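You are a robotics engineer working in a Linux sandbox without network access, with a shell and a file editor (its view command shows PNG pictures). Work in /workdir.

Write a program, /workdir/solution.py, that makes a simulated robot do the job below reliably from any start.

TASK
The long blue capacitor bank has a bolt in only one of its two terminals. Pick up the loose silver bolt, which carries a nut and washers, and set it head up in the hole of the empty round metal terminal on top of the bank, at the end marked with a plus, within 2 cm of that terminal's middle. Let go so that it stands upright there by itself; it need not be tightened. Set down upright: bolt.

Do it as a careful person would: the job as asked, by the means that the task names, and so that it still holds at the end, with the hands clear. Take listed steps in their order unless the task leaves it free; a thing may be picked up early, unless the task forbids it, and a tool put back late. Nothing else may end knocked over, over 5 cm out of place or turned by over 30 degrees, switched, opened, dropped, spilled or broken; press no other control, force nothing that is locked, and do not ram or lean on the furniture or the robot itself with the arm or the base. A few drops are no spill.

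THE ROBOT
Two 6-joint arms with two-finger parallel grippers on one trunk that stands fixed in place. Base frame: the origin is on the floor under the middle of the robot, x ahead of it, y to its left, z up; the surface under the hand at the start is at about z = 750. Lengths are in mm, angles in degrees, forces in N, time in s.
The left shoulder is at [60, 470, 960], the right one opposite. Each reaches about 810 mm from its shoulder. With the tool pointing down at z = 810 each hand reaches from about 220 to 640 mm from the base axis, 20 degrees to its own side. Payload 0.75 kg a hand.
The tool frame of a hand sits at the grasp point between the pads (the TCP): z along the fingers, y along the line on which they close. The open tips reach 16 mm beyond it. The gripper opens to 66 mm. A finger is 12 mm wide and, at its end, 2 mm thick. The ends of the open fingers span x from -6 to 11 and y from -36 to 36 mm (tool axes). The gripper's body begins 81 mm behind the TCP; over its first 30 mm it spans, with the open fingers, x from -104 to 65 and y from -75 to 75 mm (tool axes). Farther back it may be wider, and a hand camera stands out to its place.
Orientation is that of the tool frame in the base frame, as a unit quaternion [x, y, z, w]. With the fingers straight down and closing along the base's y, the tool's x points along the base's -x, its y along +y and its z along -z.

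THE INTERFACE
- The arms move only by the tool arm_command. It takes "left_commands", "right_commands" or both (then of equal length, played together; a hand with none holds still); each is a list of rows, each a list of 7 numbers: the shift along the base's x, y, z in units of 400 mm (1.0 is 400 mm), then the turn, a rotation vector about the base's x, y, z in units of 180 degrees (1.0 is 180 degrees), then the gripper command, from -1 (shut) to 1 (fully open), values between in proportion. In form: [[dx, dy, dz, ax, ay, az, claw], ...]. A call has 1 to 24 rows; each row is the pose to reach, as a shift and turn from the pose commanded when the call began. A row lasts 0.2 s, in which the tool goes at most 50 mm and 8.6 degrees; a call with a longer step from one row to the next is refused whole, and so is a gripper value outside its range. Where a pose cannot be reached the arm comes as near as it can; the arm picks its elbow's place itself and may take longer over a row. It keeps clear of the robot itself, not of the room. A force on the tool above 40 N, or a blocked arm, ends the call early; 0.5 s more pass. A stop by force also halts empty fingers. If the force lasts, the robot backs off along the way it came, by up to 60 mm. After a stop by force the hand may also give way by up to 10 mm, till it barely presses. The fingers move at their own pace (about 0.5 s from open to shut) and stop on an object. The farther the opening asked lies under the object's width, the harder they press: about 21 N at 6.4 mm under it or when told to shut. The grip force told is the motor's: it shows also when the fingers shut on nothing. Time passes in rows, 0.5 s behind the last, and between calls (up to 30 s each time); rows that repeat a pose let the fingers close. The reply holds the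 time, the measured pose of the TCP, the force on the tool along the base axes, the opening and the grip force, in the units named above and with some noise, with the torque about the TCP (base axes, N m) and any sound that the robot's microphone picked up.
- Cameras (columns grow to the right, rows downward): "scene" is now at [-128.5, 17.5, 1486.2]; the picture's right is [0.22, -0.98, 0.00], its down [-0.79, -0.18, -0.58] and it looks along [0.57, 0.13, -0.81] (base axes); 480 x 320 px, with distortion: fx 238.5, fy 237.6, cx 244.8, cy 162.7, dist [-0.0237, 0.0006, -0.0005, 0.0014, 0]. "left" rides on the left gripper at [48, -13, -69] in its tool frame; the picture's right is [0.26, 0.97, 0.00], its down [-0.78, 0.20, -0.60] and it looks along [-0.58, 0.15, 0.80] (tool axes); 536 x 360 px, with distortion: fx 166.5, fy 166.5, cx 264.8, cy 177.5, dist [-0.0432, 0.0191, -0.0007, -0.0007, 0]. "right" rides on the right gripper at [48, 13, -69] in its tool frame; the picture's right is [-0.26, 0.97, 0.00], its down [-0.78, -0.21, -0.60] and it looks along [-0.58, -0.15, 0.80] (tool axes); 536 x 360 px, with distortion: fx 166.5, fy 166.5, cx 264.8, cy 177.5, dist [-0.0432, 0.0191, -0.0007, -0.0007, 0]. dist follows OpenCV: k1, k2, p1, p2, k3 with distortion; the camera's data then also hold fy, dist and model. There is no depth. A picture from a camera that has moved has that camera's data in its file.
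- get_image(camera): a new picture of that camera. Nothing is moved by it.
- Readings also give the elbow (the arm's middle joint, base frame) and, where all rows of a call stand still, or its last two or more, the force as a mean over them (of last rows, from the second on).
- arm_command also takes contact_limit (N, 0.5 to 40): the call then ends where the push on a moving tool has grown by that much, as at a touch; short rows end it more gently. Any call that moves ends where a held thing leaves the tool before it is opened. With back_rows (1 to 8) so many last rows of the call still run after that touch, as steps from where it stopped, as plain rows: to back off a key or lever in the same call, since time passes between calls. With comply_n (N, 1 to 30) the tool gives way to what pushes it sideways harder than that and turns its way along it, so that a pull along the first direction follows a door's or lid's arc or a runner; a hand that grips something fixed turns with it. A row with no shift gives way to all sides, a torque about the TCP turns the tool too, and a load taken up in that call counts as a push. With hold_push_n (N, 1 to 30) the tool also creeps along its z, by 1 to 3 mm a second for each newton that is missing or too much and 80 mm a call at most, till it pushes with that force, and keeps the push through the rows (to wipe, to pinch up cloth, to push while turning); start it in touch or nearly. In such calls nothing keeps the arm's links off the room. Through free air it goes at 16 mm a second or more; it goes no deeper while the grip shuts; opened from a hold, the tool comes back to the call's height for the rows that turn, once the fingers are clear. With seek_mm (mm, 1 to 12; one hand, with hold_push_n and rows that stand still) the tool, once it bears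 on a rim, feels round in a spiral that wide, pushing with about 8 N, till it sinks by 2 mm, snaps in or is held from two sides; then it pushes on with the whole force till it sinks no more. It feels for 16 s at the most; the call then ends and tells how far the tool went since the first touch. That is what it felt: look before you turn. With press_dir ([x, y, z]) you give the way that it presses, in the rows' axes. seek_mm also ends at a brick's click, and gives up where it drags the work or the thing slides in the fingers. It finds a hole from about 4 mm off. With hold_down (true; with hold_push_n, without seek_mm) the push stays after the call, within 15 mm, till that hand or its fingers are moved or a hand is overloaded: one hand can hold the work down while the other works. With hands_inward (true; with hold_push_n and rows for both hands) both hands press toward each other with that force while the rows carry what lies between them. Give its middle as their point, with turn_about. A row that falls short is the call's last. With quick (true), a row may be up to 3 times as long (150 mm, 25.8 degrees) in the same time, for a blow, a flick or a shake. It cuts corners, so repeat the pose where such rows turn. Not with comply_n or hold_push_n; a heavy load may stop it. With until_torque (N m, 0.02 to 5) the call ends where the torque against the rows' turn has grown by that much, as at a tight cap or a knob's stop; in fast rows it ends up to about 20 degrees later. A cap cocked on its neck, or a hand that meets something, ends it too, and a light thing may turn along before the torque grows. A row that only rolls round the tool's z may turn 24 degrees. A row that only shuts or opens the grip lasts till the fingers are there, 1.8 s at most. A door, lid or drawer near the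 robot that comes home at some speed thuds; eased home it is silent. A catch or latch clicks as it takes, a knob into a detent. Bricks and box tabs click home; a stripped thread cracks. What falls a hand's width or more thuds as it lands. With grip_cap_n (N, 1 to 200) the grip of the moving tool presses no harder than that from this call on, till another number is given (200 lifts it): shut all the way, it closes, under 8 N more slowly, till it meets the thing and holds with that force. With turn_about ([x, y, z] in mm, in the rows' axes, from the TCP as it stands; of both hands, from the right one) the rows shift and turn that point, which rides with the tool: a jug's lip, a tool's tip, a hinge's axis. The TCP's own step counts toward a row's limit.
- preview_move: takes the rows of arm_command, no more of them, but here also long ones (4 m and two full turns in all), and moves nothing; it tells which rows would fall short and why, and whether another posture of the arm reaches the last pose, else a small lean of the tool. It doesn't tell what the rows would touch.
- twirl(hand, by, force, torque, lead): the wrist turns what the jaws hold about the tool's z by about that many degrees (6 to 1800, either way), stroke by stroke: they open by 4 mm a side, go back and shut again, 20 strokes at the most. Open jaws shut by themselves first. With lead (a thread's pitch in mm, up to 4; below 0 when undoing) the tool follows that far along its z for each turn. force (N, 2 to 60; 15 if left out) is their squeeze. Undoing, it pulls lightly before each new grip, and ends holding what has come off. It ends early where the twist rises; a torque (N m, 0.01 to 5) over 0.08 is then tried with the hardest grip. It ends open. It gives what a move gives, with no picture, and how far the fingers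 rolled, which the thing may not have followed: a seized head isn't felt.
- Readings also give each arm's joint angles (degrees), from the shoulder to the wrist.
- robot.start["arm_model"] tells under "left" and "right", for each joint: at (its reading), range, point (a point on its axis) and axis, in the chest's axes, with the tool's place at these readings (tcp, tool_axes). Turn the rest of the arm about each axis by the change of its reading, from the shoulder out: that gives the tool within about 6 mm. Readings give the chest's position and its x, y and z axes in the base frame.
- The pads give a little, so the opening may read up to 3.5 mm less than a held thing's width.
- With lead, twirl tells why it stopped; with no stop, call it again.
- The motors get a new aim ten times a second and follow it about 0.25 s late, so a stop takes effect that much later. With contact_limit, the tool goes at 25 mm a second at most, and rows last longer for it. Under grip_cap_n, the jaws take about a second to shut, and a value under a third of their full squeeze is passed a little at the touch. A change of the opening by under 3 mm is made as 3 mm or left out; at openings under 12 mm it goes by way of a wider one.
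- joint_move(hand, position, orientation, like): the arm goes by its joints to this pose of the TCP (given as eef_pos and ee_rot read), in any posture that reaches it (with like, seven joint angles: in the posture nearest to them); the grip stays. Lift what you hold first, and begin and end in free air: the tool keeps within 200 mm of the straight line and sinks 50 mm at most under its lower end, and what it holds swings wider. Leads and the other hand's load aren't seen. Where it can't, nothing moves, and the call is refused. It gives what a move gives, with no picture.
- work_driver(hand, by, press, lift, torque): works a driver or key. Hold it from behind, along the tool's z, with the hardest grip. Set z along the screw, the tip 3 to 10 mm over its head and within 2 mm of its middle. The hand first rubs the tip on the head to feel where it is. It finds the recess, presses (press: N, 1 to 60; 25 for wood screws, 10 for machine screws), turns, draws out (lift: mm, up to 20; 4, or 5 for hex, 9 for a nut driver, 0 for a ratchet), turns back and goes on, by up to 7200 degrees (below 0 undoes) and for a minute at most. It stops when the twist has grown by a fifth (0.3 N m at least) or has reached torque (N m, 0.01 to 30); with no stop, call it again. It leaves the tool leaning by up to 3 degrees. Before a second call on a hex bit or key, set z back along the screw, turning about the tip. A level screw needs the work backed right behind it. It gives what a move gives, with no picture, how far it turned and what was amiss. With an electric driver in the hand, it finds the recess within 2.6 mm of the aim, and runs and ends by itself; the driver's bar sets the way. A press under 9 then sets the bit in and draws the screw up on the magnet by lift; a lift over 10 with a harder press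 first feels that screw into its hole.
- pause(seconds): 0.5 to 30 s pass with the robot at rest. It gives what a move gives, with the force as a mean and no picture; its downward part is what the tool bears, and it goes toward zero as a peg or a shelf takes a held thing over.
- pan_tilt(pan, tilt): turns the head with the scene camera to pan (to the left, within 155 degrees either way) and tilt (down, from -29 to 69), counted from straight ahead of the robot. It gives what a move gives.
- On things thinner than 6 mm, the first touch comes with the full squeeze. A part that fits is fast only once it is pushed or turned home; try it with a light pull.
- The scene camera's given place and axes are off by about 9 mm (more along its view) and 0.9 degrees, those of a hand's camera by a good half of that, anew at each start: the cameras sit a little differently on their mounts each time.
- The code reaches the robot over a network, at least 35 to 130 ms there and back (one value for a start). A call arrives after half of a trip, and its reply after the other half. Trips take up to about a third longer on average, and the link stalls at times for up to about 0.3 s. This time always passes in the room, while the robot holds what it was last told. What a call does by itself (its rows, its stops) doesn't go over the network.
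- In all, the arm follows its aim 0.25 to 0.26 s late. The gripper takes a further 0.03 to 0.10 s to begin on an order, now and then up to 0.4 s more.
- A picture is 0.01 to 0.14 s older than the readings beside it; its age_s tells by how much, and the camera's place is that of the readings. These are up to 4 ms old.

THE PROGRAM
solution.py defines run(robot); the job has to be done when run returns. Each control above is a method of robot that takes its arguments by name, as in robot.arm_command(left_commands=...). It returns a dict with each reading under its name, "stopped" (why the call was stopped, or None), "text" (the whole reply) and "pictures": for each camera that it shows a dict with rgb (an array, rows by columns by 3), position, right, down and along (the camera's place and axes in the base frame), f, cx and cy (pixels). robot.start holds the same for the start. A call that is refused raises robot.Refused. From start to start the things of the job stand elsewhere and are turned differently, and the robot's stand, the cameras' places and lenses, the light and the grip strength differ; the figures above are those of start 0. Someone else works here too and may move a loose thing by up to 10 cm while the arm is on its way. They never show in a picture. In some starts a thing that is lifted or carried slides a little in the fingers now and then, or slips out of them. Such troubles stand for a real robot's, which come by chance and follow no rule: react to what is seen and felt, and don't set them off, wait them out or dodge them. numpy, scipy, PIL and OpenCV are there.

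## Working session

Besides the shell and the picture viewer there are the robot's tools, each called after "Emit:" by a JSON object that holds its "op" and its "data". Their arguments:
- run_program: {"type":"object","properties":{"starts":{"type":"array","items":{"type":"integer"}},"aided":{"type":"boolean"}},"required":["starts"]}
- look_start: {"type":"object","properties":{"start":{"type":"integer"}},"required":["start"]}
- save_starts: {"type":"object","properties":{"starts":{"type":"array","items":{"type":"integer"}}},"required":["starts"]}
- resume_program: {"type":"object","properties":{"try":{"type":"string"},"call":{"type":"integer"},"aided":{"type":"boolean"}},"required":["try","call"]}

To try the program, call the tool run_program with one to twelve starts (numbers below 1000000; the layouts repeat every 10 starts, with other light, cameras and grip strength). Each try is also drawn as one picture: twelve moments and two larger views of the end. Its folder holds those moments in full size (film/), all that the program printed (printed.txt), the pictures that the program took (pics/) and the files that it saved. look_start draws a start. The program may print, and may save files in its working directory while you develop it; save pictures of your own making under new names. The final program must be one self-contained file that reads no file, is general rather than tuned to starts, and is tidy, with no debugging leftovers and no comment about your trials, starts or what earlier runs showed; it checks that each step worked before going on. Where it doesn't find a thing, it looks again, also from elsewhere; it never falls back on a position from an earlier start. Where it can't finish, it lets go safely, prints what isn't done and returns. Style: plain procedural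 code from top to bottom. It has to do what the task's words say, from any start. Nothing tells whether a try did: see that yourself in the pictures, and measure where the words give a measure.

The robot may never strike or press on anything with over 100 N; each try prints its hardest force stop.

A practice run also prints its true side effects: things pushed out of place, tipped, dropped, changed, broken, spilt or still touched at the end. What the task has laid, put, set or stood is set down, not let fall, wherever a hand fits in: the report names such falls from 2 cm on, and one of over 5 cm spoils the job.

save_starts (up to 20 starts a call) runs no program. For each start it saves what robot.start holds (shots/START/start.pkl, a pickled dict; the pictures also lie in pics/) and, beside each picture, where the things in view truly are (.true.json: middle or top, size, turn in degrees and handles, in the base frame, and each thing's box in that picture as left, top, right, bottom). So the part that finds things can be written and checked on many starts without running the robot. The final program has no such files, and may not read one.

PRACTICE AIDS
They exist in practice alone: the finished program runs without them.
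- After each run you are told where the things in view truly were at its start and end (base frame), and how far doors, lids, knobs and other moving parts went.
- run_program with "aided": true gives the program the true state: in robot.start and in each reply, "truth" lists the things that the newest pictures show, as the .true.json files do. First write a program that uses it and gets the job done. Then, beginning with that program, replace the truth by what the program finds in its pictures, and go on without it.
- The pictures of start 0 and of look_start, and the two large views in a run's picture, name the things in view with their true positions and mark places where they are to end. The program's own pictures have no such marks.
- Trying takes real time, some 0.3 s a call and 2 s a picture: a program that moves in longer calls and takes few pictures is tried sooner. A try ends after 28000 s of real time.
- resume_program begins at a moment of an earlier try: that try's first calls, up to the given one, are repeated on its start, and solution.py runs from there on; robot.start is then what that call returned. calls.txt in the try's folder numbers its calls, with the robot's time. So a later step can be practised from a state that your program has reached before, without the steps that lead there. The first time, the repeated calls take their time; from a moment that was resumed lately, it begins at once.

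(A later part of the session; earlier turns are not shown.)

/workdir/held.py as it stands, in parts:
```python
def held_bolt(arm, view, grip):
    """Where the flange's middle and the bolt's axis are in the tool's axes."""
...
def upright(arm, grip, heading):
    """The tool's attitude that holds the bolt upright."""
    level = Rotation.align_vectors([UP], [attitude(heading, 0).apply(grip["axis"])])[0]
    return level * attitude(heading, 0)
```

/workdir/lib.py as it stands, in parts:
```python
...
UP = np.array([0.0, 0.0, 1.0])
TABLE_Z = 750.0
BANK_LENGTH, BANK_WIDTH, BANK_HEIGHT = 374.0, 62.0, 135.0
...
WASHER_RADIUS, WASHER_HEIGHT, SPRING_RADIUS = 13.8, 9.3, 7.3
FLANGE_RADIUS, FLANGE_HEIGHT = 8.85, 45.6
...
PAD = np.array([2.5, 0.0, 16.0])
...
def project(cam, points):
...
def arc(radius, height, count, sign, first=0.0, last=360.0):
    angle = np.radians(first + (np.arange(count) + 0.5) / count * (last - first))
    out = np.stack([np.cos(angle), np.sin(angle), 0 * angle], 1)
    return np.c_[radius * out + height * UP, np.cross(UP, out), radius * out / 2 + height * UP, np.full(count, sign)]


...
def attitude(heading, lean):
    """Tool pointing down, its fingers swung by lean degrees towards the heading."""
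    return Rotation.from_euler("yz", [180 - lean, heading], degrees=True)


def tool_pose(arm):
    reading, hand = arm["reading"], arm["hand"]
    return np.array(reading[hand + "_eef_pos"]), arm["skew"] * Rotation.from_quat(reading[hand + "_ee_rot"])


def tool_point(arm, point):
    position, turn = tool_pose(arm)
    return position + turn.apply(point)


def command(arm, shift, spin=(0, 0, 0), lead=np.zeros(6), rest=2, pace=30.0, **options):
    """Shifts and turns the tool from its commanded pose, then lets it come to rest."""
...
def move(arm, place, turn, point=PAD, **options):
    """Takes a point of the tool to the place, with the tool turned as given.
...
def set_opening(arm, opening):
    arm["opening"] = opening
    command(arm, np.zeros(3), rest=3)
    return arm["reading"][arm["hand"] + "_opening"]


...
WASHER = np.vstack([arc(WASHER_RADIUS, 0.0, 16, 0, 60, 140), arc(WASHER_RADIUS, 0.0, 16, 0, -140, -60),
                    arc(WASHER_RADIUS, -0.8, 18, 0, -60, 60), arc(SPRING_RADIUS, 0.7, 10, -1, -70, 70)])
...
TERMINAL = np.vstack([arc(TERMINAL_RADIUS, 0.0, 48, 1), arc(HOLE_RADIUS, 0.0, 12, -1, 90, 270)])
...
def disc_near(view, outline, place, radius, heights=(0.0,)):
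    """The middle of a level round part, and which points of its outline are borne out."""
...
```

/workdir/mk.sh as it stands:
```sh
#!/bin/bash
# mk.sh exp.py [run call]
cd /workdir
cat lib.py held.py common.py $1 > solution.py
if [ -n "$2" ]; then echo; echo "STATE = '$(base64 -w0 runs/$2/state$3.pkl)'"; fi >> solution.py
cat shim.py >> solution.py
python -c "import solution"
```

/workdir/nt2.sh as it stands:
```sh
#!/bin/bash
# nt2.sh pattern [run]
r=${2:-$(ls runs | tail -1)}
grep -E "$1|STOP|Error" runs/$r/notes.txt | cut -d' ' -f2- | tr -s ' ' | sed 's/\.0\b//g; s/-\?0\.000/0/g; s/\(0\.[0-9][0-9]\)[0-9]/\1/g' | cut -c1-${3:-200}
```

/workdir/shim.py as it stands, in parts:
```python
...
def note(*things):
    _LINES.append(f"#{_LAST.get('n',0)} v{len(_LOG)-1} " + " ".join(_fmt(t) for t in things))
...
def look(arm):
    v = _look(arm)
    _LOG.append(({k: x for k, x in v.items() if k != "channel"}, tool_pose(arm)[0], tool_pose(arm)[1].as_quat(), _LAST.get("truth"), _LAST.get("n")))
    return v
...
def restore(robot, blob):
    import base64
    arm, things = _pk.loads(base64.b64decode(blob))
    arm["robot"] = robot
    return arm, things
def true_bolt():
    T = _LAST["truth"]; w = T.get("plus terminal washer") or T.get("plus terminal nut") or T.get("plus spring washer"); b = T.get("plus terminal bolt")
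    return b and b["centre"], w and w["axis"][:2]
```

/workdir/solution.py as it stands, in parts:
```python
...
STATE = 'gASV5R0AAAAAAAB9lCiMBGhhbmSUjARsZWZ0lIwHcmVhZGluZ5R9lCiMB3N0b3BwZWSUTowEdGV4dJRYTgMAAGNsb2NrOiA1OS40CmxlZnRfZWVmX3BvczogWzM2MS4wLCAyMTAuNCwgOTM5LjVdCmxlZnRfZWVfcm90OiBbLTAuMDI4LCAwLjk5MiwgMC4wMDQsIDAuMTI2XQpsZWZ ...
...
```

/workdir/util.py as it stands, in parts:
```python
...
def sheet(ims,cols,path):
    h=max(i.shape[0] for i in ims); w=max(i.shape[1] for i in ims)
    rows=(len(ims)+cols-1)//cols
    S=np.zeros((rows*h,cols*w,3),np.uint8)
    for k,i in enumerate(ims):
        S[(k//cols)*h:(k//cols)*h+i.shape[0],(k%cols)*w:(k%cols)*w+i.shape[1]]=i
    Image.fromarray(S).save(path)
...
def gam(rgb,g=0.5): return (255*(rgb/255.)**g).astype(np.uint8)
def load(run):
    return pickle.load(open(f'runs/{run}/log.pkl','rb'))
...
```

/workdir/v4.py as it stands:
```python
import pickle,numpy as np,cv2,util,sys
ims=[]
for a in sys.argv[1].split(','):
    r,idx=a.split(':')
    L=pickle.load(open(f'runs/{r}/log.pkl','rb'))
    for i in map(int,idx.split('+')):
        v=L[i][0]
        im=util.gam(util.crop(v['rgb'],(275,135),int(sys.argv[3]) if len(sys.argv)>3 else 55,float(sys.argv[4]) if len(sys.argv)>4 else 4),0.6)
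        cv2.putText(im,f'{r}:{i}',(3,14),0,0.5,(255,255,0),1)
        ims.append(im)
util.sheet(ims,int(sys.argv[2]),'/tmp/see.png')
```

View /tmp/see.png

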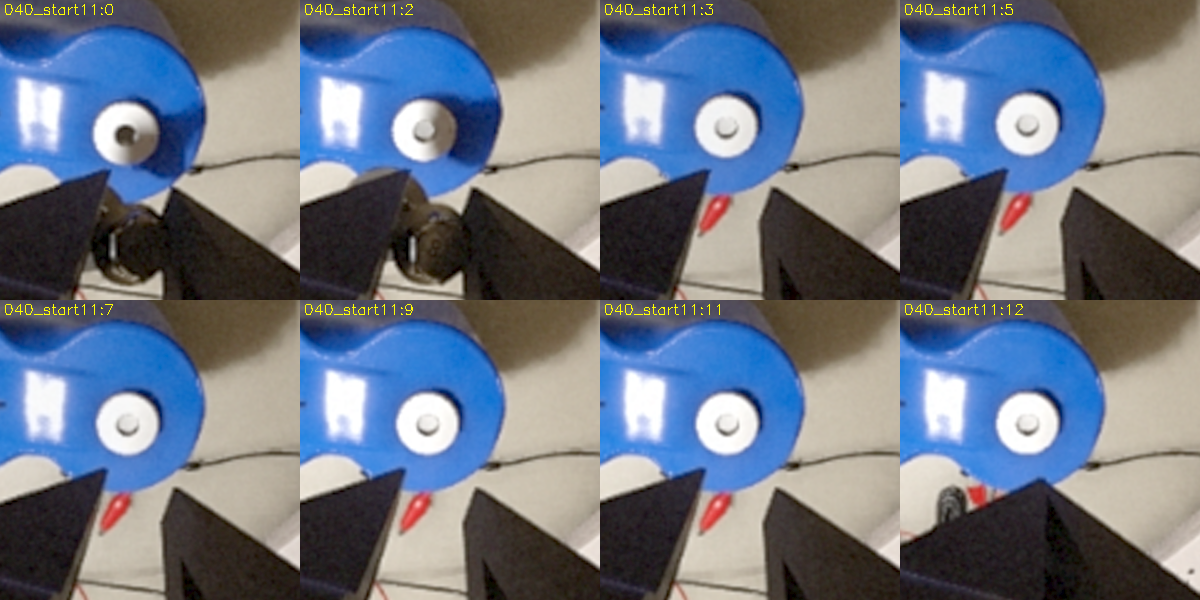

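```bash
cd /workdir && cat > rig.py <<'EOF'


def true_pose(arm):
    look(arm)
    centre, ax = true_bolt()
    axis = np.r_[ax, np.sqrt(1 - ax[0] ** 2 - ax[1] ** 2)]
    return np.array(centre) - 26 * axis, axis


def regrip(arm, foot, cap):
    turn = attitude(0, 15)
    aim = np.array([AIM_X, 0.0, AIM_Z])
    for gap in (55, 35, 17):
        move(arm, foot + (FLANGE_HEIGHT + gap) * UP, turn, aim)
        if gap > 20:
            view = look(arm)
            w, b = disc_near(view, WASHER, foot + WASHER_HEIGHT * UP, 12)
            ray = w - view["position"]
            foot = view["position"] + ray * (foot[2] + WASHER_HEIGHT - view["position"][2]) / ray[2] - WASHER_HEIGHT * UP
    move(arm, foot + FLANGE_HEIGHT * UP, turn, aim)
    arm["opening"] = 0.0
    command(arm, np.zeros(3), rest=7, grip_cap_n=6.0)
    command(arm, np.zeros(3), rest=3, grip_cap_n=cap)
    position, now = tool_pose(arm)
    grip = {"flange": now.inv().apply(foot + FLANGE_HEIGHT * UP - position), "axis": now.inv().apply(UP)}
    grip["foot"] = grip["flange"] - FLANGE_HEIGHT * grip["axis"]
    move(arm, foot + 50 * UP, turn, grip["foot"], pace=10)
    return held_bolt(arm, look(arm), grip)


def reseat(arm, grip, goal, bank, cap):
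    spot = np.r_[bank[:2] + [-15.3, 109], 886.0]
    move(arm, tool_point(arm, grip["flange"]) + 25 * UP, tool_pose(arm)[1], grip["flange"], pace=6)
    for gap in (50, 45, 25, 5):
        foot, axis = true_pose(arm)
        axis = tool_pose(arm)[1].inv().apply(axis)
        grip = dict(grip, axis=axis, foot=grip["flange"] - FLANGE_HEIGHT * axis)
        place = tool_point(arm, grip["foot"]) + spot + gap * UP - foot
        move(arm, place, upright(arm, grip, 0), grip["foot"])
    for _ in range(8):
        foot, axis = true_pose(arm)
        if foot[2] < 886.6: break
        command(arm, -max((foot[2] - 886) * 0.7, 1.5) * UP, rest=3)
    set_opening(arm, 36.0)
    foot, axis = true_pose(arm)
    note("RESEAT", foot, axis[:2])
    if axis[2] < 0.99: raise RuntimeError("fell")
    here = tool_point(arm, grip["foot"]); here[2] = goal[2] - 893 + foot[2]
    move(arm, tool_point(arm, PAD) + 30 * UP, tool_pose(arm)[1])
    return regrip(arm, here, cap)


def run(robot):
    arm, things = restore(robot, STATE)
    arm["reading"] = robot.start
    grip, goal = things["grip"], things["goal"]
    bank = np.array(BANK)
    for kind, cap, off in TRIALS:
        command(arm, np.zeros(3), rest=3, grip_cap_n=cap)
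        for gap in (65, 45, 25):
            t = upright(arm, grip, 0)
            move(arm, goal + [off[0], off[1], gap], t, grip["foot"])
            if gap == 65: continue
            view = look(arm)
            grip = held_bolt(arm, view, grip)
            if gap == 45:
                middle, borne = disc_near(dict(view, channel=view["rgb"][..., 0]), TERMINAL, goal, 12)
                ray = middle - view["position"]
                goal = view["position"] + ray * (goal[2] - view["position"][2]) / ray[2]
        before = true_bolt()
        spot = goal + [off[0], off[1], 0]
        enter(arm, kind, spot, goal, t, grip)
        at = tool_point(arm, grip["foot"]) - goal
        foot, axis = true_pose(arm)
        result = "IN" if np.hypot(*axis[:2]) < 0.005 else "KICK" if np.hypot(*(axis[:2] - before[1])) > 0.08 else "off"
        note("TRIAL", result, kind, cap, off, "at", at, before[1], "->", foot, axis[:2], arm["reading"]["left_opening"], grip["flange"][[0, 2]])
        if result == "KICK":
            grip = reseat(arm, grip, goal, bank, cap)
        else:
            move(arm, tool_point(arm, grip["foot"]) + 14 * UP, tool_pose(arm)[1], grip["foot"], pace=4.0)


def enter(arm, kind, spot, goal, t, grip):
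    height = lambda: (tool_point(arm, grip["foot"]) - goal)[2]
    if kind in ("steps", "side"):
        move(arm, spot + 6 * UP, t, grip["foot"])
        for k in range(8):
            if height() < 1.5: break
            command(arm, np.array([0, 0, -2.0]), rest=3)
    if kind == "side":
        way = np.r_[(goal - spot)[:2], 0]
        command(arm, way * (1 + 1.5 / np.linalg.norm(way)), rest=3, pace=1.5)
    if kind == "stroke":
        move(arm, spot - 1 * UP, t, grip["foot"], rest=3, pace=6.0)
    if kind == "fast":
        move(arm, spot - 2 * UP, t, grip["foot"], rest=3, pace=40.0)

AIM_X, AIM_Z = 1.5, 4.0
EOF
cat rig.py > exp15.py; cat >> exp15.py <<'EOF'
BANK = [385.0, 49.0, 821.0]
TRIALS = [(k, c, o) for k, c in (("steps", 200.0), ("fast", 200.0)) for o in ((0, 0), (0, 1.5), (1.5, 0), (-1.5, 0))] + [("side", 200.0, o) for o in ((0, 5), (1.5, 5), (-1.5, 5), (0, -5))]
EOF
./mk.sh exp15.py 029_start11 42
```

```text
(no output)
```

Emit:
{"op": "resume_program", "data": {"try": "029_start11", "call": 42, "aided": true}}

```text
start 11: the program ran to its end; ended at 87 s after 37 calls; force stops 0; side effects: plus bolt tipped; supercap is still touched; picture: runs/041_start11/film.png
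truly, at the start (base frame, mm): plus terminal bolt middle [302.0, -20.0, 776.0], turned -111.0 degrees; supercapacitor bank middle [385.0, 49.0, 821.0], turned -82.0 degrees; minus terminal bolt middle [409.0, -117.0, 919.0], turned -82.0 degrees; minus terminal nut middle [409.0, -117.0, 900.0], turned to 90.0 degrees (shut 0.0, open 12470.0); minus terminal washer middle [409.0, -117.0, 894.0], slid to -0.0 (shut 0.0, open 43.0); plus terminal nut middle [302.0, -20.0, 765.0], turned to 90.0 degrees (shut 0.0, open 7862.0); plus terminal washer middle [302.0, -20.0, 758.0], slid to -0.2 (shut 0.0, open 27.0); pliers handle middle [317.0, -197.0, 756.0], turned to 5.0 degrees (shut 0.0, open 34.0); pliers middle [338.0, -199.0, 756.0], turned 81.0 degrees; adapter minus wire middle [480.0, 66.0, 752.0]; black meter lead middle [516.0, 22.0, 762.0]; red meter lead middle [518.0, 43.0, 764.0]; adapter plus wire middle [464.0, 140.0, 754.0]; red banana plug middle [554.0, -49.0, 783.0], turned -97.0 degrees; black banana plug middle [551.0, -68.0, 783.0], turned -97.0 degrees; hand fan middle [296.0, 428.0, 831.0], turned 51.0 degrees
truly, at the end (base frame, mm): plus terminal bolt middle [484.0, -93.0, 762.0], turned 94.0 degrees; supercapacitor bank middle [385.0, 49.0, 821.0], turned -82.0 degrees; red clip lead middle [501.0, 140.0, 758.0]; tied hank of adapter cord middle [514.0, 175.0, 758.0], turned -90.0 degrees; adapter plus wire middle [402.0, 322.0, 759.0]; adapter cord middle [538.0, 238.0, 771.0]; red meter lead middle [518.0, 43.0, 764.0]; black meter lead middle [516.0, 22.0, 761.0]; red probe lead middle [571.0, 157.0, 755.0]; red tape marker middle [405.0, 368.0, 776.0], turned -91.0 degrees; power adapter middle [536.0, 322.0, 791.0], turned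 -115.0 degrees; adapter plus wire middle [419.0, 392.0, 779.0]; tied coil of test leads middle [594.0, 113.0, 755.0], turned -90.0 degrees; minus terminal nut middle [408.0, -117.0, 900.0], turned to 90.0 degrees (shut 0.0, open 12470.0); minus terminal bolt middle [408.0, -117.0, 919.0], turned -82.0 degrees; minus spring washer middle [408.0, -117.0, 896.0], slid to 0.3 (shut 0.0, open 44.0)
truly, parts that move: minus terminal nut turns from 0 (shut) to 12470 (open) degrees: 90 at the start, 90 to 90 on the way, 90 at the end; minus terminal washer slides from 0 (shut) to 43 (open) mm: -0 at the start, -0 to -0 on the way, -0 at the end; plus terminal nut turns from 0 (shut) to 7862 (open) degrees: 90 at the start, 89 to 90 on the way, 89 at the end; plus terminal washer slides from 0 (shut) to 27 (open) mm: -0.2 at the start, -0.2 to -0.2 on the way, -0.2 at the end; pliers handle turns from 0 (shut) to 34 (open) degrees: 5 at the start, 5 to 5 on the way, 5 at the end; plus spring washer slides from 0 (shut) to 28 (open) mm: 0.3 at the start, 0.3 to 0.3 on the way, 0.3 at the end; fan rotor turns from 0 (shut) to 360 (open) degrees: -0 at the start, -0 to -0 on the way, -0 at the end; fan button slides from 0 (shut) to 2 (open) mm: -0 at the start, -0 to -0 on the way, -0 at the end
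CRASH 
  File "solution.py", line 494, in reseat
    foot, axis = true_pose(arm)
                 ~~~~~~~~~^^^^^
  File "solution.py", line 455, in true_pose
    axis = np.r_[ax, np.sqrt(1 - ax[0] ** 2 - ax[1] ** 2)]
                                 ~~^^^
TypeError: 'NoneType' object is not subscriptable
```

```bash
cd /workdir && ./nt2.sh "TRIAL|RESEAT"
```

```text
v2 TRIAL KICK steps 200 [0 0] at [0.51 -0.35 1.2] [-0.01 0.01] -> [349.7 200.9 895.6] [0.32 0.12] 13.2 [-0.60 -1.2]
'NoneType' object is not subscriptable
```

```bash
cd /workdir && ./nt2.sh "truth|held"; python v4.py $(ls runs | tail -1):1+2+3+4+5+6+7+8 4 60 2.5
```

```text
v-1 truth [[362 206 969] -119 943] [-0.02 0.02] [385 49 821]
v0 held [-0.70 -0.12 -0.97] [11.2 -1.7 43] up [-0.01 0.00] 0.91 0.62 res 0.94 open 13.2
v0 truth [[364 207 942] -119 916] [-0.01 0.01] [385 49 821]
v1 held [-0.60 -0.00 -1.2] [11.2 -1.8 42.8] up [-0.00 0.00] 0.73 0 res 0.52 open 13.2
v1 truth [[358 204 920] -119 891] [0.32 0.12] [385 49 821]
v2 truth [[358 205 939] -119 911] [0.33 0.11] [385 49 821]
v3 truth [[369 155 967] -121 941] [-0.01 0] [385 49 821]
v4 truth [[371 158 958] -120 932] [0 0] [385 49 821]
v5 truth [[369 158 937] -120 911] [0 0] [385 49 821]
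v6 truth [[370 158 917] -120 891] [0 0] [385 49 821]
v7 truth [[371 157 917] -121 891] [0.02 0] [385 49 821]
v8 truth [[371 157 917] -121 890] [0.04 0] [385 49 821]
v9 truth [[372 157 917] -121 890] [0.05 -0.02] [385 49 821]
v10 truth [[372 156 917] -122 890] [0.07 -0.04] [385 49 821]
v11 truth [[372 156 917] -124 890] [0.06 -0.05] [385 49 821]
v12 truth [[372 156 917] -124 890] [0.07 -0.06] [385 49 821]
v13 truth [[372 155 917] -124 890] [0.08 -0.09] [385 49 821]
v14 truth None None [385 49 821]
'NoneType' object is not subscriptable
```

View /tmp/see.png

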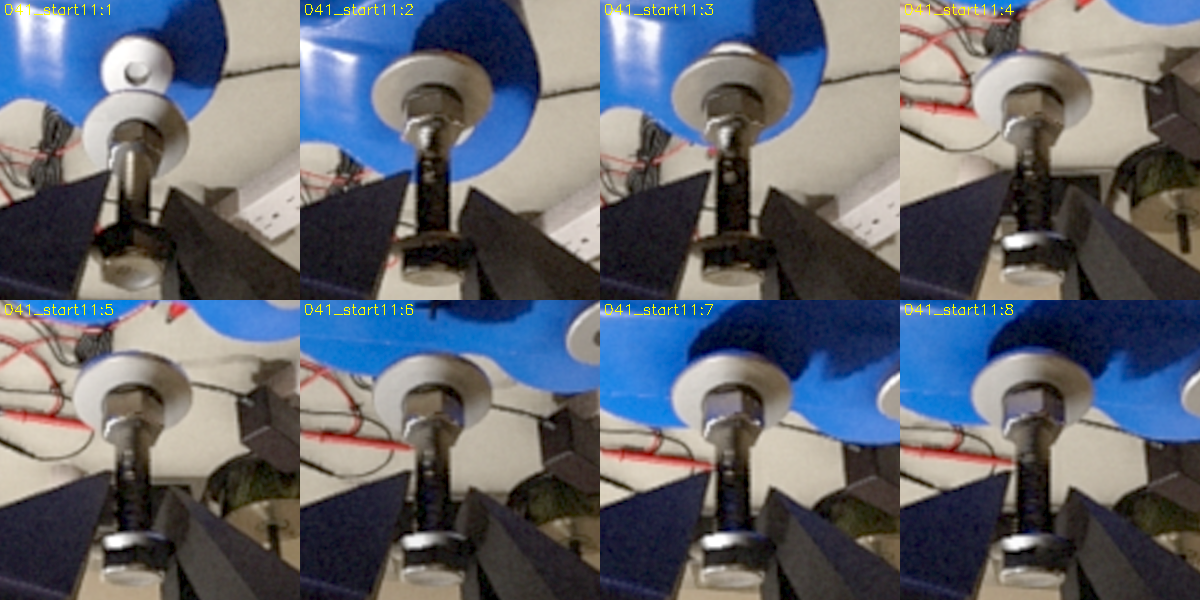

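```bash
cd /workdir && sed -i 's/886\.0\]/891.0]/; s/if foot\[2\] < 886.6: break/if foot[2] < 891.6: break/; s/(foot\[2\] - 886)/(foot[2] - 891)/' rig.py && cat rig.py > exp15.py; cat >> exp15.py <<'EOF'
BANK = [385.0, 49.0, 821.0]
TRIALS = [("side", 200.0, o) for o in ((0, 5.5), (1.5, 5.5), (-1.5, 5.5), (0, -5.5))] + [(k, c, o) for k, c in (("fast", 200.0), ("steps", 200.0)) for o in ((0, 0), (0, 2), (1.5, 0), (-1.5, 0))]
EOF
./mk.sh exp15.py 029_start11 42
```

```text
(no output)
```

Emit:
{"op": "resume_program", "data": {"try": "029_start11", "call": 42, "aided": true}}

```text
start 11: the program ran to its end; ended at 390 s after 300 calls; force stops 0; side effects: plus bolt is still touched; picture: runs/042_start11/film.png
truly, at the start (base frame, mm): plus terminal bolt middle [302.0, -20.0, 776.0], turned -111.0 degrees; supercapacitor bank middle [385.0, 49.0, 821.0], turned -82.0 degrees; minus terminal bolt middle [409.0, -117.0, 919.0], turned -82.0 degrees; minus terminal nut middle [409.0, -117.0, 900.0], turned to 90.0 degrees (shut 0.0, open 12470.0); minus terminal washer middle [409.0, -117.0, 894.0], slid to -0.0 (shut 0.0, open 43.0); plus terminal nut middle [302.0, -20.0, 765.0], turned to 90.0 degrees (shut 0.0, open 7862.0); plus terminal washer middle [302.0, -20.0, 758.0], slid to -0.2 (shut 0.0, open 27.0); pliers handle middle [317.0, -197.0, 756.0], turned to 5.0 degrees (shut 0.0, open 34.0); pliers middle [338.0, -199.0, 756.0], turned 81.0 degrees; adapter minus wire middle [480.0, 66.0, 752.0]; black meter lead middle [516.0, 22.0, 762.0]; red meter lead middle [518.0, 43.0, 764.0]; adapter plus wire middle [464.0, 140.0, 754.0]; red banana plug middle [554.0, -49.0, 783.0], turned -97.0 degrees; black banana plug middle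 [551.0, -68.0, 783.0], turned -97.0 degrees; hand fan middle [296.0, 428.0, 831.0], turned 51.0 degrees
truly, at the end (base frame, mm): plus terminal bolt middle [372.0, 156.0, 962.0], turned -125.0 degrees; supercapacitor bank middle [386.0, 68.0, 821.0], turned -83.0 degrees; plus terminal nut middle [372.0, 156.0, 951.0], turned to 90.0 degrees (shut 0.0, open 7862.0); plus spring washer middle [372.0, 156.0, 947.0], slid to 0.3 (shut 0.0, open 28.0); plus terminal washer middle [372.0, 156.0, 945.0], slid to -0.2 (shut 0.0, open 27.0); adapter plus wire middle [464.0, 140.0, 754.0]; red alligator clip middle [477.0, 226.0, 756.0], turned -17.0 degrees; red clip lead middle [504.0, 140.0, 758.0]; red alligator clip lever middle [482.0, 231.0, 756.0], turned to -0.0 degrees (shut 0.0, open 38.0); minus terminal bolt middle [408.0, -97.0, 919.0], turned -83.0 degrees; tied hank of adapter cord middle [514.0, 175.0, 758.0], turned -90.0 degrees; minus terminal nut middle [408.0, -97.0, 900.0], turned to 90.0 degrees (shut 0.0, open 12470.0); adapter minus wire middle [481.0, 67.0, 752.0]; minus spring washer middle [408.0, -97.0, 896.0], slid to 0.3 (shut 0.0, open 44.0); minus terminal washer middle [408.0, -97.0, 894.0], slid to -0.0 (shut 0.0, open 43.0); adapter cord middle [538.0, 238.0, 771.0]
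truly, parts that move: minus terminal nut turns from 0 (shut) to 12470 (open) degrees: 90 at the start, 90 to 90 on the way, 90 at the end; minus terminal washer slides from 0 (shut) to 43 (open) mm: -0 at the start, -0 to -0 on the way, -0 at the end; plus terminal nut turns from 0 (shut) to 7862 (open) degrees: 90 at the start, 90 to 90 on the way, 90 at the end; plus terminal washer slides from 0 (shut) to 27 (open) mm: -0.2 at the start, -0.2 to -0.2 on the way, -0.2 at the end; pliers handle turns from 0 (shut) to 34 (open) degrees: 5 at the start, 5 to 5 on the way, 5 at the end; plus spring washer slides from 0 (shut) to 28 (open) mm: 0.3 at the start, 0.3 to 0.3 on the way, 0.3 at the end; fan rotor turns from 0 (shut) to 360 (open) degrees: -0 at the start, -0 to -0 on the way, -0 at the end; fan button slides from 0 (shut) to 2 (open) mm: -0 at the start, -0 to -0 on the way, -0 at the end
```

```bash
cd /workdir && ./nt2.sh "TRIAL|RESEAT"
```

```text
v2 TRIAL KICK side 200 [0 5.5] at [1.6 1.4 -1.1] [-0.01 0.01] -> [364 211.8 893.1] [0 -0.07] 12.7 [-0.71 -1.2]
v11 RESEAT [369 157 891] [0 0]
v17 TRIAL KICK side 200 [1.5 5.5] at [-0.20 -1.1 -2.3] [-0.01 0.01] -> [364 211.4 893.2] [-0.04 -0.13] 12.7 [0.99 -0.28]
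v25 RESEAT [369 158 891] [0 0]
v31 TRIAL KICK side 200 [-1.5 5.5] at [0.15 -0.66 0.09] [0.01 0.01] -> [361.5 210.9 893.2] [0.02 -0.11] 13.2 [1 -0.30]
v39 RESEAT [370 158 891] [0 0]
v45 TRIAL KICK side 200 [0 -5.5] at [0.72 -1.4 -4] [-0.02 0] -> [363.3 200.7 893.1] [-0.01 0.09] 12.4 [1.7 0.62]
v53 RESEAT [369 158 891] [0 0]
v59 TRIAL IN fast 200 [0 0] at [0.76 -0.06 0.67] [-0.02 0] -> [363 206 893] [0 0] 13 [0.61 -1.2]
v62 TRIAL KICK fast 200 [0 2] at [0.05 1.8 -0.26] [-0.01 0.01] -> [362.5 201.4 892.3] [-0.02 0.14] 12.7 [0.76 -1.9]
v70 RESEAT [371 157 891] [0 0]
v76 TRIAL off fast 200 [1.5 0] at [3.6 -1.4 1] [0 0.01] -> [364.7 206.5 893] [0.01 -0.02] 13.2 [1.7 -1.2]
v79 TRIAL IN fast 200 [-1.5 0] at [-1.1 -0.32 0.34] [0 0.01] -> [360 207 893] [0 0] 13 [1.7 -1.3]
v82 TRIAL IN steps 200 [0 0] at [0.00 -0.33 0.99] [0 0.01] -> [358 208 893] [0 0] 13 [1.8 -1.9]
v85 TRIAL IN steps 200 [0 2] at [-0.52 0.06 0.77] [0.01 0.01] -> [356 209 893] [0 0] 13 [1.9 -1.9]
v88 TRIAL IN steps 200 [1.5 0] at [2.5 -1.7 -0.13] [-0.05 0] -> [368 225 893] [0 0] 14 [2 3.8]
v91 TRIAL KICK steps 200 [-1.5 0] at [0.25 -3 1.2] [-0.03 0.01] -> [373.9 227.6 893.6] [-0.19 -0.10] 13.5 [2.2 1.5]
v99 RESEAT [371 158 891] [0 0]
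```

```bash
cd /workdir && python - <<'EOF'
s=open('rig.py').read()
s=s.replace('''        if result == "KICK":
            grip = reseat(arm, grip, goal, bank, cap)
        else:
''','''        if kind.startswith("drop"):
            here = np.r_[goal[:2], goal[2] + 1]
            move(arm, tool_point(arm, PAD) + 30 * UP, tool_pose(arm)[1])
            grip = regrip(arm, here, cap)
        elif result == "KICK":
            grip = reseat(arm, grip, goal, bank, cap)
        else:
            unturn(arm, grip)
''')
s=s.replace('''    move(arm, foot + 50 * UP, turn, grip["foot"], pace=10)
''','''    unturn(arm, grip)
    move(arm, foot + 14 * UP, tool_pose(arm)[1], grip["foot"], pace=4)
    move(arm, foot + 50 * UP, turn, grip["foot"], pace=10)
''')
s=s.replace('''    if kind == "fast":''','''    if kind.startswith("drop"):
        move(arm, spot + float(kind[4:]) * UP, t, grip["foot"])
        note("HOVER", tool_point(arm, grip["foot"]) - goal)
        set_opening(arm, 36.0)
    if kind == "deep":
        move(arm, spot - 7 * UP, t, grip["foot"], rest=3, pace=40.0)
    if kind == "fast":''')
s=s.replace('''AIM_X, AIM_Z = 1.5, 4.0''','''def unturn(arm, grip):
    move(arm, tool_point(arm, grip["foot"]), Rotation.from_euler("z", 10, degrees=True) * tool_pose(arm)[1], grip["foot"])

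AIM_X, AIM_Z = 1.5, 4.0''')
open('rig.py','w').write(s)
EOF
cat rig.py > exp15.py; cat >> exp15.py <<'EOF'
BANK = [385.0, 49.0, 821.0]
TRIALS = [("drop7", 8.0, o) for o in ((0, 0), (1, 0), (-1, 0), (0, 1), (0, -1), (1.5, 0), (-1.5, 0), (0, 2), (0, -2), (2, 0), (-2, 0))]
EOF
./mk.sh exp15.py 029_start11 42
```

```text
(no output)
```

Emit:
{"op": "resume_program", "data": {"try": "029_start11", "call": 42, "aided": true}}

```text
start 11: the program ran to its end; ended at 359 s after 242 calls; force stops 0; side effects: plus bolt is still touched; picture: runs/043_start11/film.png
truly, at the start (base frame, mm): plus terminal bolt middle [302.0, -20.0, 776.0], turned -111.0 degrees; supercapacitor bank middle [385.0, 49.0, 821.0], turned -82.0 degrees; minus terminal bolt middle [409.0, -117.0, 919.0], turned -82.0 degrees; minus terminal nut middle [409.0, -117.0, 900.0], turned to 90.0 degrees (shut 0.0, open 12470.0); minus terminal washer middle [409.0, -117.0, 894.0], slid to -0.0 (shut 0.0, open 43.0); plus terminal nut middle [302.0, -20.0, 765.0], turned to 90.0 degrees (shut 0.0, open 7862.0); plus terminal washer middle [302.0, -20.0, 758.0], slid to -0.2 (shut 0.0, open 27.0); pliers handle middle [317.0, -197.0, 756.0], turned to 5.0 degrees (shut 0.0, open 34.0); pliers middle [338.0, -199.0, 756.0], turned 81.0 degrees; adapter minus wire middle [480.0, 66.0, 752.0]; black meter lead middle [516.0, 22.0, 762.0]; red meter lead middle [518.0, 43.0, 764.0]; adapter plus wire middle [464.0, 140.0, 754.0]; red banana plug middle [554.0, -49.0, 783.0], turned -97.0 degrees; black banana plug middle [551.0, -68.0, 783.0], turned -97.0 degrees; hand fan middle [296.0, 428.0, 831.0], turned 51.0 degrees
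truly, at the end (base frame, mm): plus terminal bolt middle [366.0, 206.0, 969.0], turned 135.0 degrees; supercapacitor bank middle [385.0, 49.0, 821.0], turned -82.0 degrees; plus terminal nut middle [366.0, 206.0, 958.0], turned to 90.0 degrees (shut 0.0, open 7862.0); plus spring washer middle [366.0, 206.0, 954.0], slid to 0.3 (shut 0.0, open 28.0); plus terminal washer middle [366.0, 206.0, 952.0], slid to -0.2 (shut 0.0, open 27.0); taped splice middle [424.0, 272.0, 755.0], turned -90.0 degrees; red tape flag middle [470.0, 196.0, 752.0], turned -90.0 degrees; adapter plus wire middle [402.0, 322.0, 759.0]; adapter plus wire middle [464.0, 140.0, 754.0]; fan rotor middle [296.0, 428.0, 858.0], turned to -0.0 degrees (shut 0.0, open 360.0); red tape marker middle [405.0, 368.0, 776.0], turned -91.0 degrees; red clip lead middle [501.0, 140.0, 758.0]; tied hank of adapter cord middle [514.0, 175.0, 758.0], turned -90.0 degrees; adapter cord middle [538.0, 238.0, 771.0]; hand fan middle [296.0, 428.0, 831.0], turned 51.0 degrees; power adapter middle [536.0, 322.0, 791.0], turned -115.0 degrees
truly, parts that move: minus terminal nut turns from 0 (shut) to 12470 (open) degrees: 90 at the start, 90 to 90 on the way, 90 at the end; minus terminal washer slides from 0 (shut) to 43 (open) mm: -0 at the start, -0 to -0 on the way, -0 at the end; plus terminal nut turns from 0 (shut) to 7862 (open) degrees: 90 at the start, 90 to 90 on the way, 90 at the end; plus terminal washer slides from 0 (shut) to 27 (open) mm: -0.2 at the start, -0.2 to -0.2 on the way, -0.2 at the end; pliers handle turns from 0 (shut) to 34 (open) degrees: 5 at the start, 5 to 5 on the way, 5 at the end; plus spring washer slides from 0 (shut) to 28 (open) mm: 0.3 at the start, 0.3 to 0.3 on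 the way, 0.3 at the end; fan rotor turns from 0 (shut) to 360 (open) degrees: -0 at the start, -0 to -0 on the way, -0 at the end; fan button slides from 0 (shut) to 2 (open) mm: -0 at the start, -0 to -0 on the way, -0 at the end
```

```bash
cd /workdir && ./nt2.sh "TRIAL|RESEAT|HOVER"
```

```text
v1 HOVER [0.06 -0.66 6.7]
v2 TRIAL IN drop7 8 [0 0] at [0.75 0.43 5.8] [-0.02 0.01] -> [363 206 893] [0 0] 35.6 [-1.7 0.58]
v7 HOVER [1.8 1.4 6.6]
v8 TRIAL IN drop7 8 [1 0] at [1.8 0.42 5.9] [0.03 0.01] -> [363 206 893] [0 0] 36.2 [1.4 1.5]
v13 HOVER [-0.67 0.13 7.3]
v14 TRIAL IN drop7 8 [-1 0] at [-0.67 1 5.8] [0.04 0.01] -> [363 206 893] [0 0] 36.2 [1.1 2.7]
v19 HOVER [0.46 0.40 6.3]
v20 TRIAL IN drop7 8 [0 1] at [1.2 1.6 5.8] [0.02 0.01] -> [363 206 893] [0 0] 36.2 [0.68 1.4]
v25 HOVER [0.26 -1.1 7.1]
v26 TRIAL IN drop7 8 [0 -1] at [0.15 -0.91 5.6] [0.04 0.02] -> [363 206 893] [0 0] 36.2 [0.80 2.7]
v31 HOVER [1.4 0.60 7.5]
v32 TRIAL IN drop7 8 [1.5 0] at [1.8 1.2 5.7] [0.02 0.01] -> [363 206 893] [0 0] 36.2 [-0.23 2.7]
v37 HOVER [-1.4 -0.42 7.7]
v38 TRIAL IN drop7 8 [-1.5 0] at [-1.4 -0.15 6.5] [0.04 0.01] -> [363 206 893] [0 0] 36.2 [1.7 2.7]
v43 HOVER [-0.30 1.8 7]
v44 TRIAL IN drop7 8 [0 2] at [0.39 3.1 6.4] [0.04 0.01] -> [363 206 893] [0 0] 36.2 [0.76 1.5]
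v49 HOVER [-1.4 -1.7 6.9]
v50 TRIAL IN drop7 8 [0 -2] at [-0.90 -1.2 5.8] [0.05 0.01] -> [363 206 893] [0 0] 36.2 [-0.08 2.7]
v55 HOVER [3.5 0.62 7.2]
v56 TRIAL IN drop7 8 [2 0] at [3.1 1.3 6.2] [0.02 0.01] -> [363 206 893] [0 0] 36.2 [-0.32 2.7]
v61 HOVER [-0.73 -0.56 8.7]
v62 TRIAL IN drop7 8 [-2 0] at [-0.22 0.63 8.2] [0.03 0.01] -> [363 206 893] [0 0] 35.4 [0.96 3.7]
```

```bash
cd /workdir && ./nt2.sh "truth|held|GAUGE" 029_start15 130 | tail -26 | cut -c1-120; grep -n GAUGE runs/029_start15/notes.txt | cut -c1-60; sed -n '/def standing_bolts/,/^def /p' lib_old.py
```

```text
v7 truth [[340 -26 776] 0 [750 802]] [[0 0 1] -0.20]
v8 GAUGE 14 4.9 {flange=[0.61 -0.20 2.3] axis=[-0.26 0.00 -0.96]}
v8 truth [[340 -26 776] 0 [750 802]] [[0 0 1] -0.20]
v9 held [0.54 0 1.4] [13 0.26 45.3] up [0.01 -0.00] 0.75 0 res 0.30 open 14
v9 truth [[339 -24 805] 2 [778 831]] [[0.02 -0.02 1] -0.20]
v10 held [0.53 0 1.4] [12.7 0.07 45.4] up [0.02 -0.02] 0.88 0 res 0.05 open 14
v10 truth [[344 -30 1001] 3 [975 1027]] [[-0.02 0.04 1] -0.20]
v11 held [0.14 -0.06 1.4] [12.3 0.22 45.3] up [-0.00 0.04] 0.93 0.79 res 0.45 open 14
v11 truth [[410 205 992] 2 [966 1019]] [[0.02 -0.03 1] -0.20]
v12 held [0.12 0 1.4] [12.2 0.44 45.4] up [0.02 -0.01] 0.91 0.58 res 0.12 open 14
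v12 truth [[413 238 954] 1 [928 980]] [[0 -0.01 1] -0.20]
v13 held [0.06 0 1.4] [12.3 0.28 45.3] up [0.00 0.00] 0.71 0 res 0.26 open 14
v13 truth [[412 173 952] 0 [926 978]] [[0 0 1] -0.20]
v14 held [-0.01 0 1.4] [12.2 0.32 45.3] up [0 -0.00] 0.86 0 res 0.39 open 14
v14 truth [[413 206 985] 2 [959 1011]] [[-0.01 0.02 1] -0.20]
v15 held [-0.45 -0.03 1.5] [12.4 0.11 45.2] up [0.01 0.00] 0.75 0.75 res 0.48 open 14
v15 truth [[412 205 968] 2 [942 994]] [[-0.04 0.02 1] -0.20]
v16 held [-0.57 0 1.4] [12.5 0.06 45.1] up [-0.00 0.00] 0.96 0.54 res 0.53 open 14
v16 truth [[411 208 944] 2 [918 970]] [[-0.03 0.01 1] -0.20]
v17 held [-0.61 0 1.4] [12.4 0.23 45.1] up [0.00 -0.01] 0.90 0 res 0.21 open 14
v17 truth [[419 206 922] 23 [894 950]] [[-0.38 0.07 0.92] -0.20]
v18 held [-0.58 0.00 1.3] [-2.8 -1.8 46.8] up [-0.33 0.03] 0.56 0 res 2.1 open 14
v18 STOPPED stopped in row 4 (left hand): it sank and bears again, or is held from two sides; the commanded pose is now 
v18 TEXT stopped in row 4 (left hand): it sank and bears again, or is held from two sides; the commanded pose is now the
v18 truth [[420 204 915] 20 [887 943]] [[-0.35 0.04 0.94] 0]
v19 held [-0.41 0.00 -3.7] [10.8 5.1 40.2] up [-0.05 -0.10] 0.45 0 res 3.1 open 10.5
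30:#25 v8 GAUGE 14.0 4.9 {flange=[0.612 -0.206 2.3] axis=[-0
def standing_bolts(view, feet, step, count):
    """The best matches for an upright bolt with its tip on the lattice of feet, best first."""
    outline = moved(BOLT_OUTLINE, facing(view, feet.reshape(-1, 3).mean(0), UP), 0.0)
    washer = match_scores(view, view["channel"], outline[WASHERS][::2], feet, 1.0)
    head = match_scores(view, view["channel"], outline[FLANGE][::2], feet, 1.0)
    slack = int(np.ceil(5 / step))
    total = washer + 0.5 * maximum_filter(head, (2 * slack + 1, 2 * slack + 1, 1))
    peaks = np.argwhere(total == maximum_filter(total, (2 * slack + 1, 2 * slack + 1, 9)))
    found = []
    for i, j, k in sorted(peaks, key=lambda peak: -total[tuple(peak)])[:count]:
        near = np.s_[max(i - slack, 0):i + slack + 1, max(j - slack, 0):j + slack + 1, k]
        top = feet[near].reshape(-1, 3)[head[near].argmax()] + FLANGE_HEIGHT * UP
        disc = feet[i, j, k] + WASHER_HEIGHT * UP
        axis = (top - disc) / np.linalg.norm(top - disc)
        found.append(dict(fit_bolt(view, disc - WASHER_HEIGHT * axis, axis), score=total[i, j, k]))
    return sorted(found, key=lambda bolt: -bolt["support"])


def bolt_near(view, tip, radius, heights=(0.0,)):
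```

```bash
cd /workdir && mkdir -p src && cat > bank_dev.py <<'EOF'
from lib import *
from scipy.optimize import minimize
BANK_SPAN = 312.0

def on_level(cam, pixels, height):
    """Where the rays through the pixels meet a level plane."""
    matrix = np.array([[cam["f"], 0, cam["cx"]], [0, cam["fy"], cam["cy"]], [0, 0, 1]])
    flat = cv2.undistortPoints(np.array(pixels, float).reshape(-1, 1, 2), matrix, np.array(cam["dist"], float))[:, 0]
    rays = flat @ np.array([cam["right"], cam["down"]]) + cam["along"]
    return cam["position"] + rays * (height - cam["position"][2]) / np.minimum(rays[:, 2:], -0.05)


def bank_ends(values):
    x, y, yaw = values
    half = BANK_SPAN / 2 * np.array([np.cos(np.radians(yaw)), np.sin(np.radians(yaw)), 0])
    return np.array([x, y, TABLE_Z]) + np.outer([-1, 1], half)


def bank_in(picture):
    """The bank's two ends on the table and how well its shape covers a blue patch, at most 1."""
    red, green, blue = np.moveaxis(cv2.GaussianBlur(picture["rgb"].astype(np.float32), (0, 0), 0.8), 2, 0)
    mask = ((blue - red) / (blue + red + 15) > 0.3) & (blue > green)
    count, labels, stats, _ = cv2.connectedComponentsWithStats(cv2.morphologyEx(mask.astype(np.uint8), cv2.MORPH_CLOSE, np.ones((5, 5))))
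    ring = arc(BANK_WIDTH / 2, 0.0, 12, 0)[:, :3]
    can = np.vstack([ring, ring + BANK_HEIGHT * UP])

    def overlap(values, patch):
        corners = project(picture, (bank_ends(values)[:, None] + can).reshape(-1, 3))
        shape = cv2.fillConvexPoly(np.zeros(patch.shape, np.uint8), cv2.convexHull((16 * corners).astype(np.int32)), 255, cv2.LINE_AA, 4) / 255
        common = shape[patch].sum()
        return common / (shape.sum() + patch.sum() - common)

    best = (None, 0.0)
    for label in 1 + np.argsort(-stats[1:, cv2.CC_STAT_AREA])[:3]:
        patch = labels == label
        spots = on_level(picture, np.argwhere(patch)[:, ::-1], TABLE_Z + BANK_HEIGHT / 2)[:, :2]
        guesses = [np.r_[spots.mean(0), yaw] for yaw in range(0, 180, 15)]
        guess = max(guesses, key=lambda values: overlap(values, patch))
        fit = minimize(lambda values: -overlap(values, patch), guess, method="Nelder-Mead",
                       options={"initial_simplex": guess + np.vstack([np.zeros(3), np.diag([15, 15, 6])]), "xatol": 0.5, "fatol": 0.002})
        if -fit.fun > best[1]:
            best = (bank_ends(fit.x), -fit.fun)
    return best

if __name__ == "__main__":
    import pickle, json, sys, time, util
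    ims = []
    for s in map(int, sys.argv[1:]):
        st = pickle.load(open(f"shots/{s}/start.pkl", "rb")); pic = st["pictures"]["scene"]
        T = [t for t in json.load(open(f"shots/{s}/pics/000_scene.true.json"))["things"] if t["name"] == "supercapacitor bank"]
        t0 = time.time(); ends, sc = bank_in(pic)
        d = ends[1] - ends[0]
        print(s, T and (ends.mean(0) - T[0]["centre"])[:2].round(), round(np.degrees(np.arctan2(d[1], d[0])) % 180), round(sc, 2), round(time.time() - t0, 1), end=" | ")
        ims.append(cv2.resize(pic["rgb"], None, fx=0.55, fy=0.55, interpolation=cv2.INTER_AREA))
    util.sheet(ims, 5, "/tmp/see.png")
EOF
python bank_dev.py $(seq 0 19); python -c "
import pickle; p=pickle.load(open('shots/0/start.pkl','rb'))['pictures']['scene']; print({k:type(v).__name__ for k,v in p.items()})"
```

```text
0 [-13.  -1.] 98 0.79 0.0 | 1 [-2. 29.] 96 0.74 0.1 | 2 [5. 8.] 99 0.79 0.0 | 3 [ 1. -7.] 96 0.76 0.1 | 4 [15.  2.] 98 0.81 0.1 | 5 [5. 7.] 98 0.79 0.0 | 6 [10. 15.] 96 0.8 0.0 | 7 [-11.  -9.] 99 0.78 0.0 | 8 [22.  2.] 99 0.82 0.0 | 9 [-0.  1.] 97 0.85 0.0 | 10 [ -2. -27.] 100 0.72 0.0 | 11 [ 5. 11.] 99 0.76 0.0 | 12 [31. 15.] 96 0.77 0.1 | 13 [ 6. -6.] 94 0.82 0.0 | 14 [22. -7.] 96 0.79 0.1 | 15 [-3.  3.] 98 0.77 0.0 | 16 [20. -8.] 98 0.76 0.0 | 17 [  5. -10.] 96 0.81 0.0 | 18 [-4. 24.] 97 0.77 0.0 | 19 [5. 3.] 96 0.79 0.0 | {'position': 'ndarray', 'right': 'ndarray', 'down': 'ndarray', 'along': 'ndarray', 'f': 'float', 'cx': 'float', 'cy': 'float', 'fy': 'float', 'dist': 'ndarray', 'model': 'str', 'age_s': 'float', 'rgb': 'ndarray'}
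```

View /tmp/see.png

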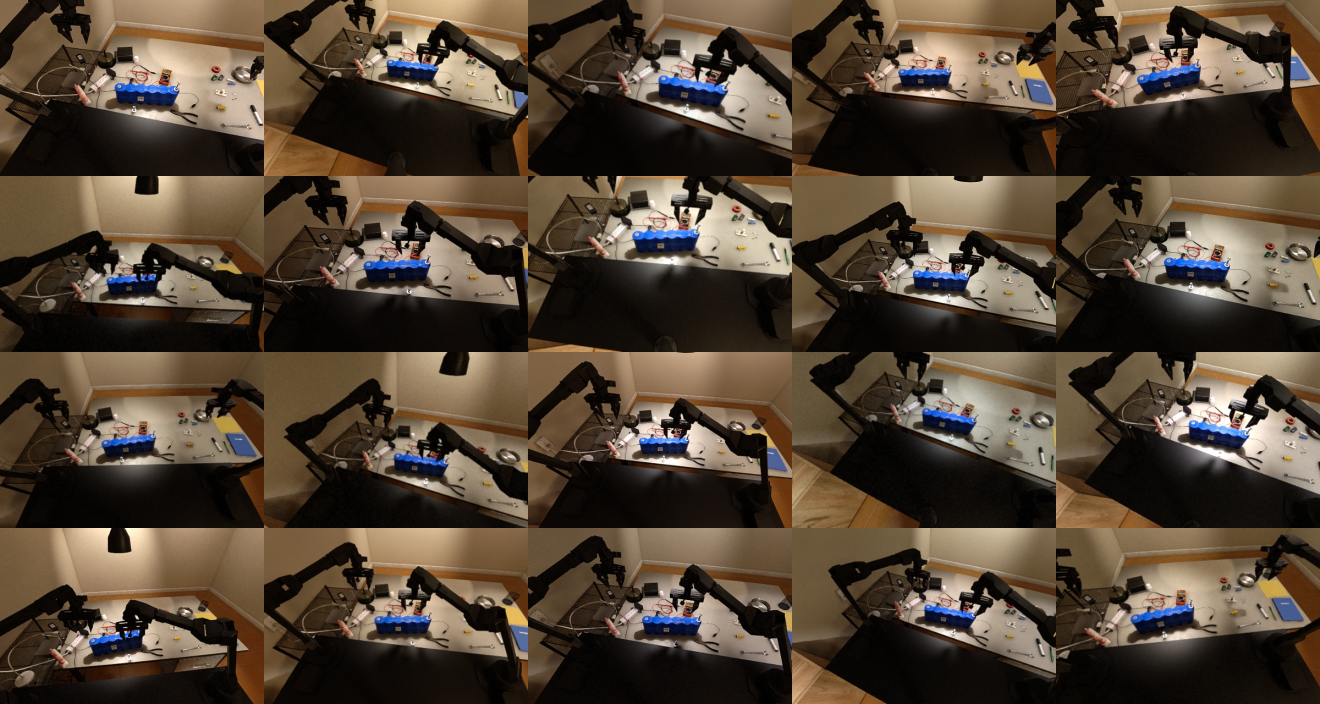

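```bash
cd /workdir && python -c "
import util,pickle
ims=[]
for r in ['029_start11','029_start14','029_start15','023_start10']:
    L=util.load(r); ims.append(util.gam(L[2][0]['rgb'],0.7)); print(L[2][0]['position'].round(),L[2][0]['along'].round(2))
util.sheet(ims,2,'/tmp/see.png')"
```

```text
[ 226.   23. 1039.] [ 0.73  0.27 -0.63]
[ 180.   20. 1035.] [ 0.73  0.27 -0.62]
[ 272.   24. 1050.] [ 0.74  0.28 -0.62]
[ 177.   28. 1040.] [ 0.76  0.16 -0.63]
```

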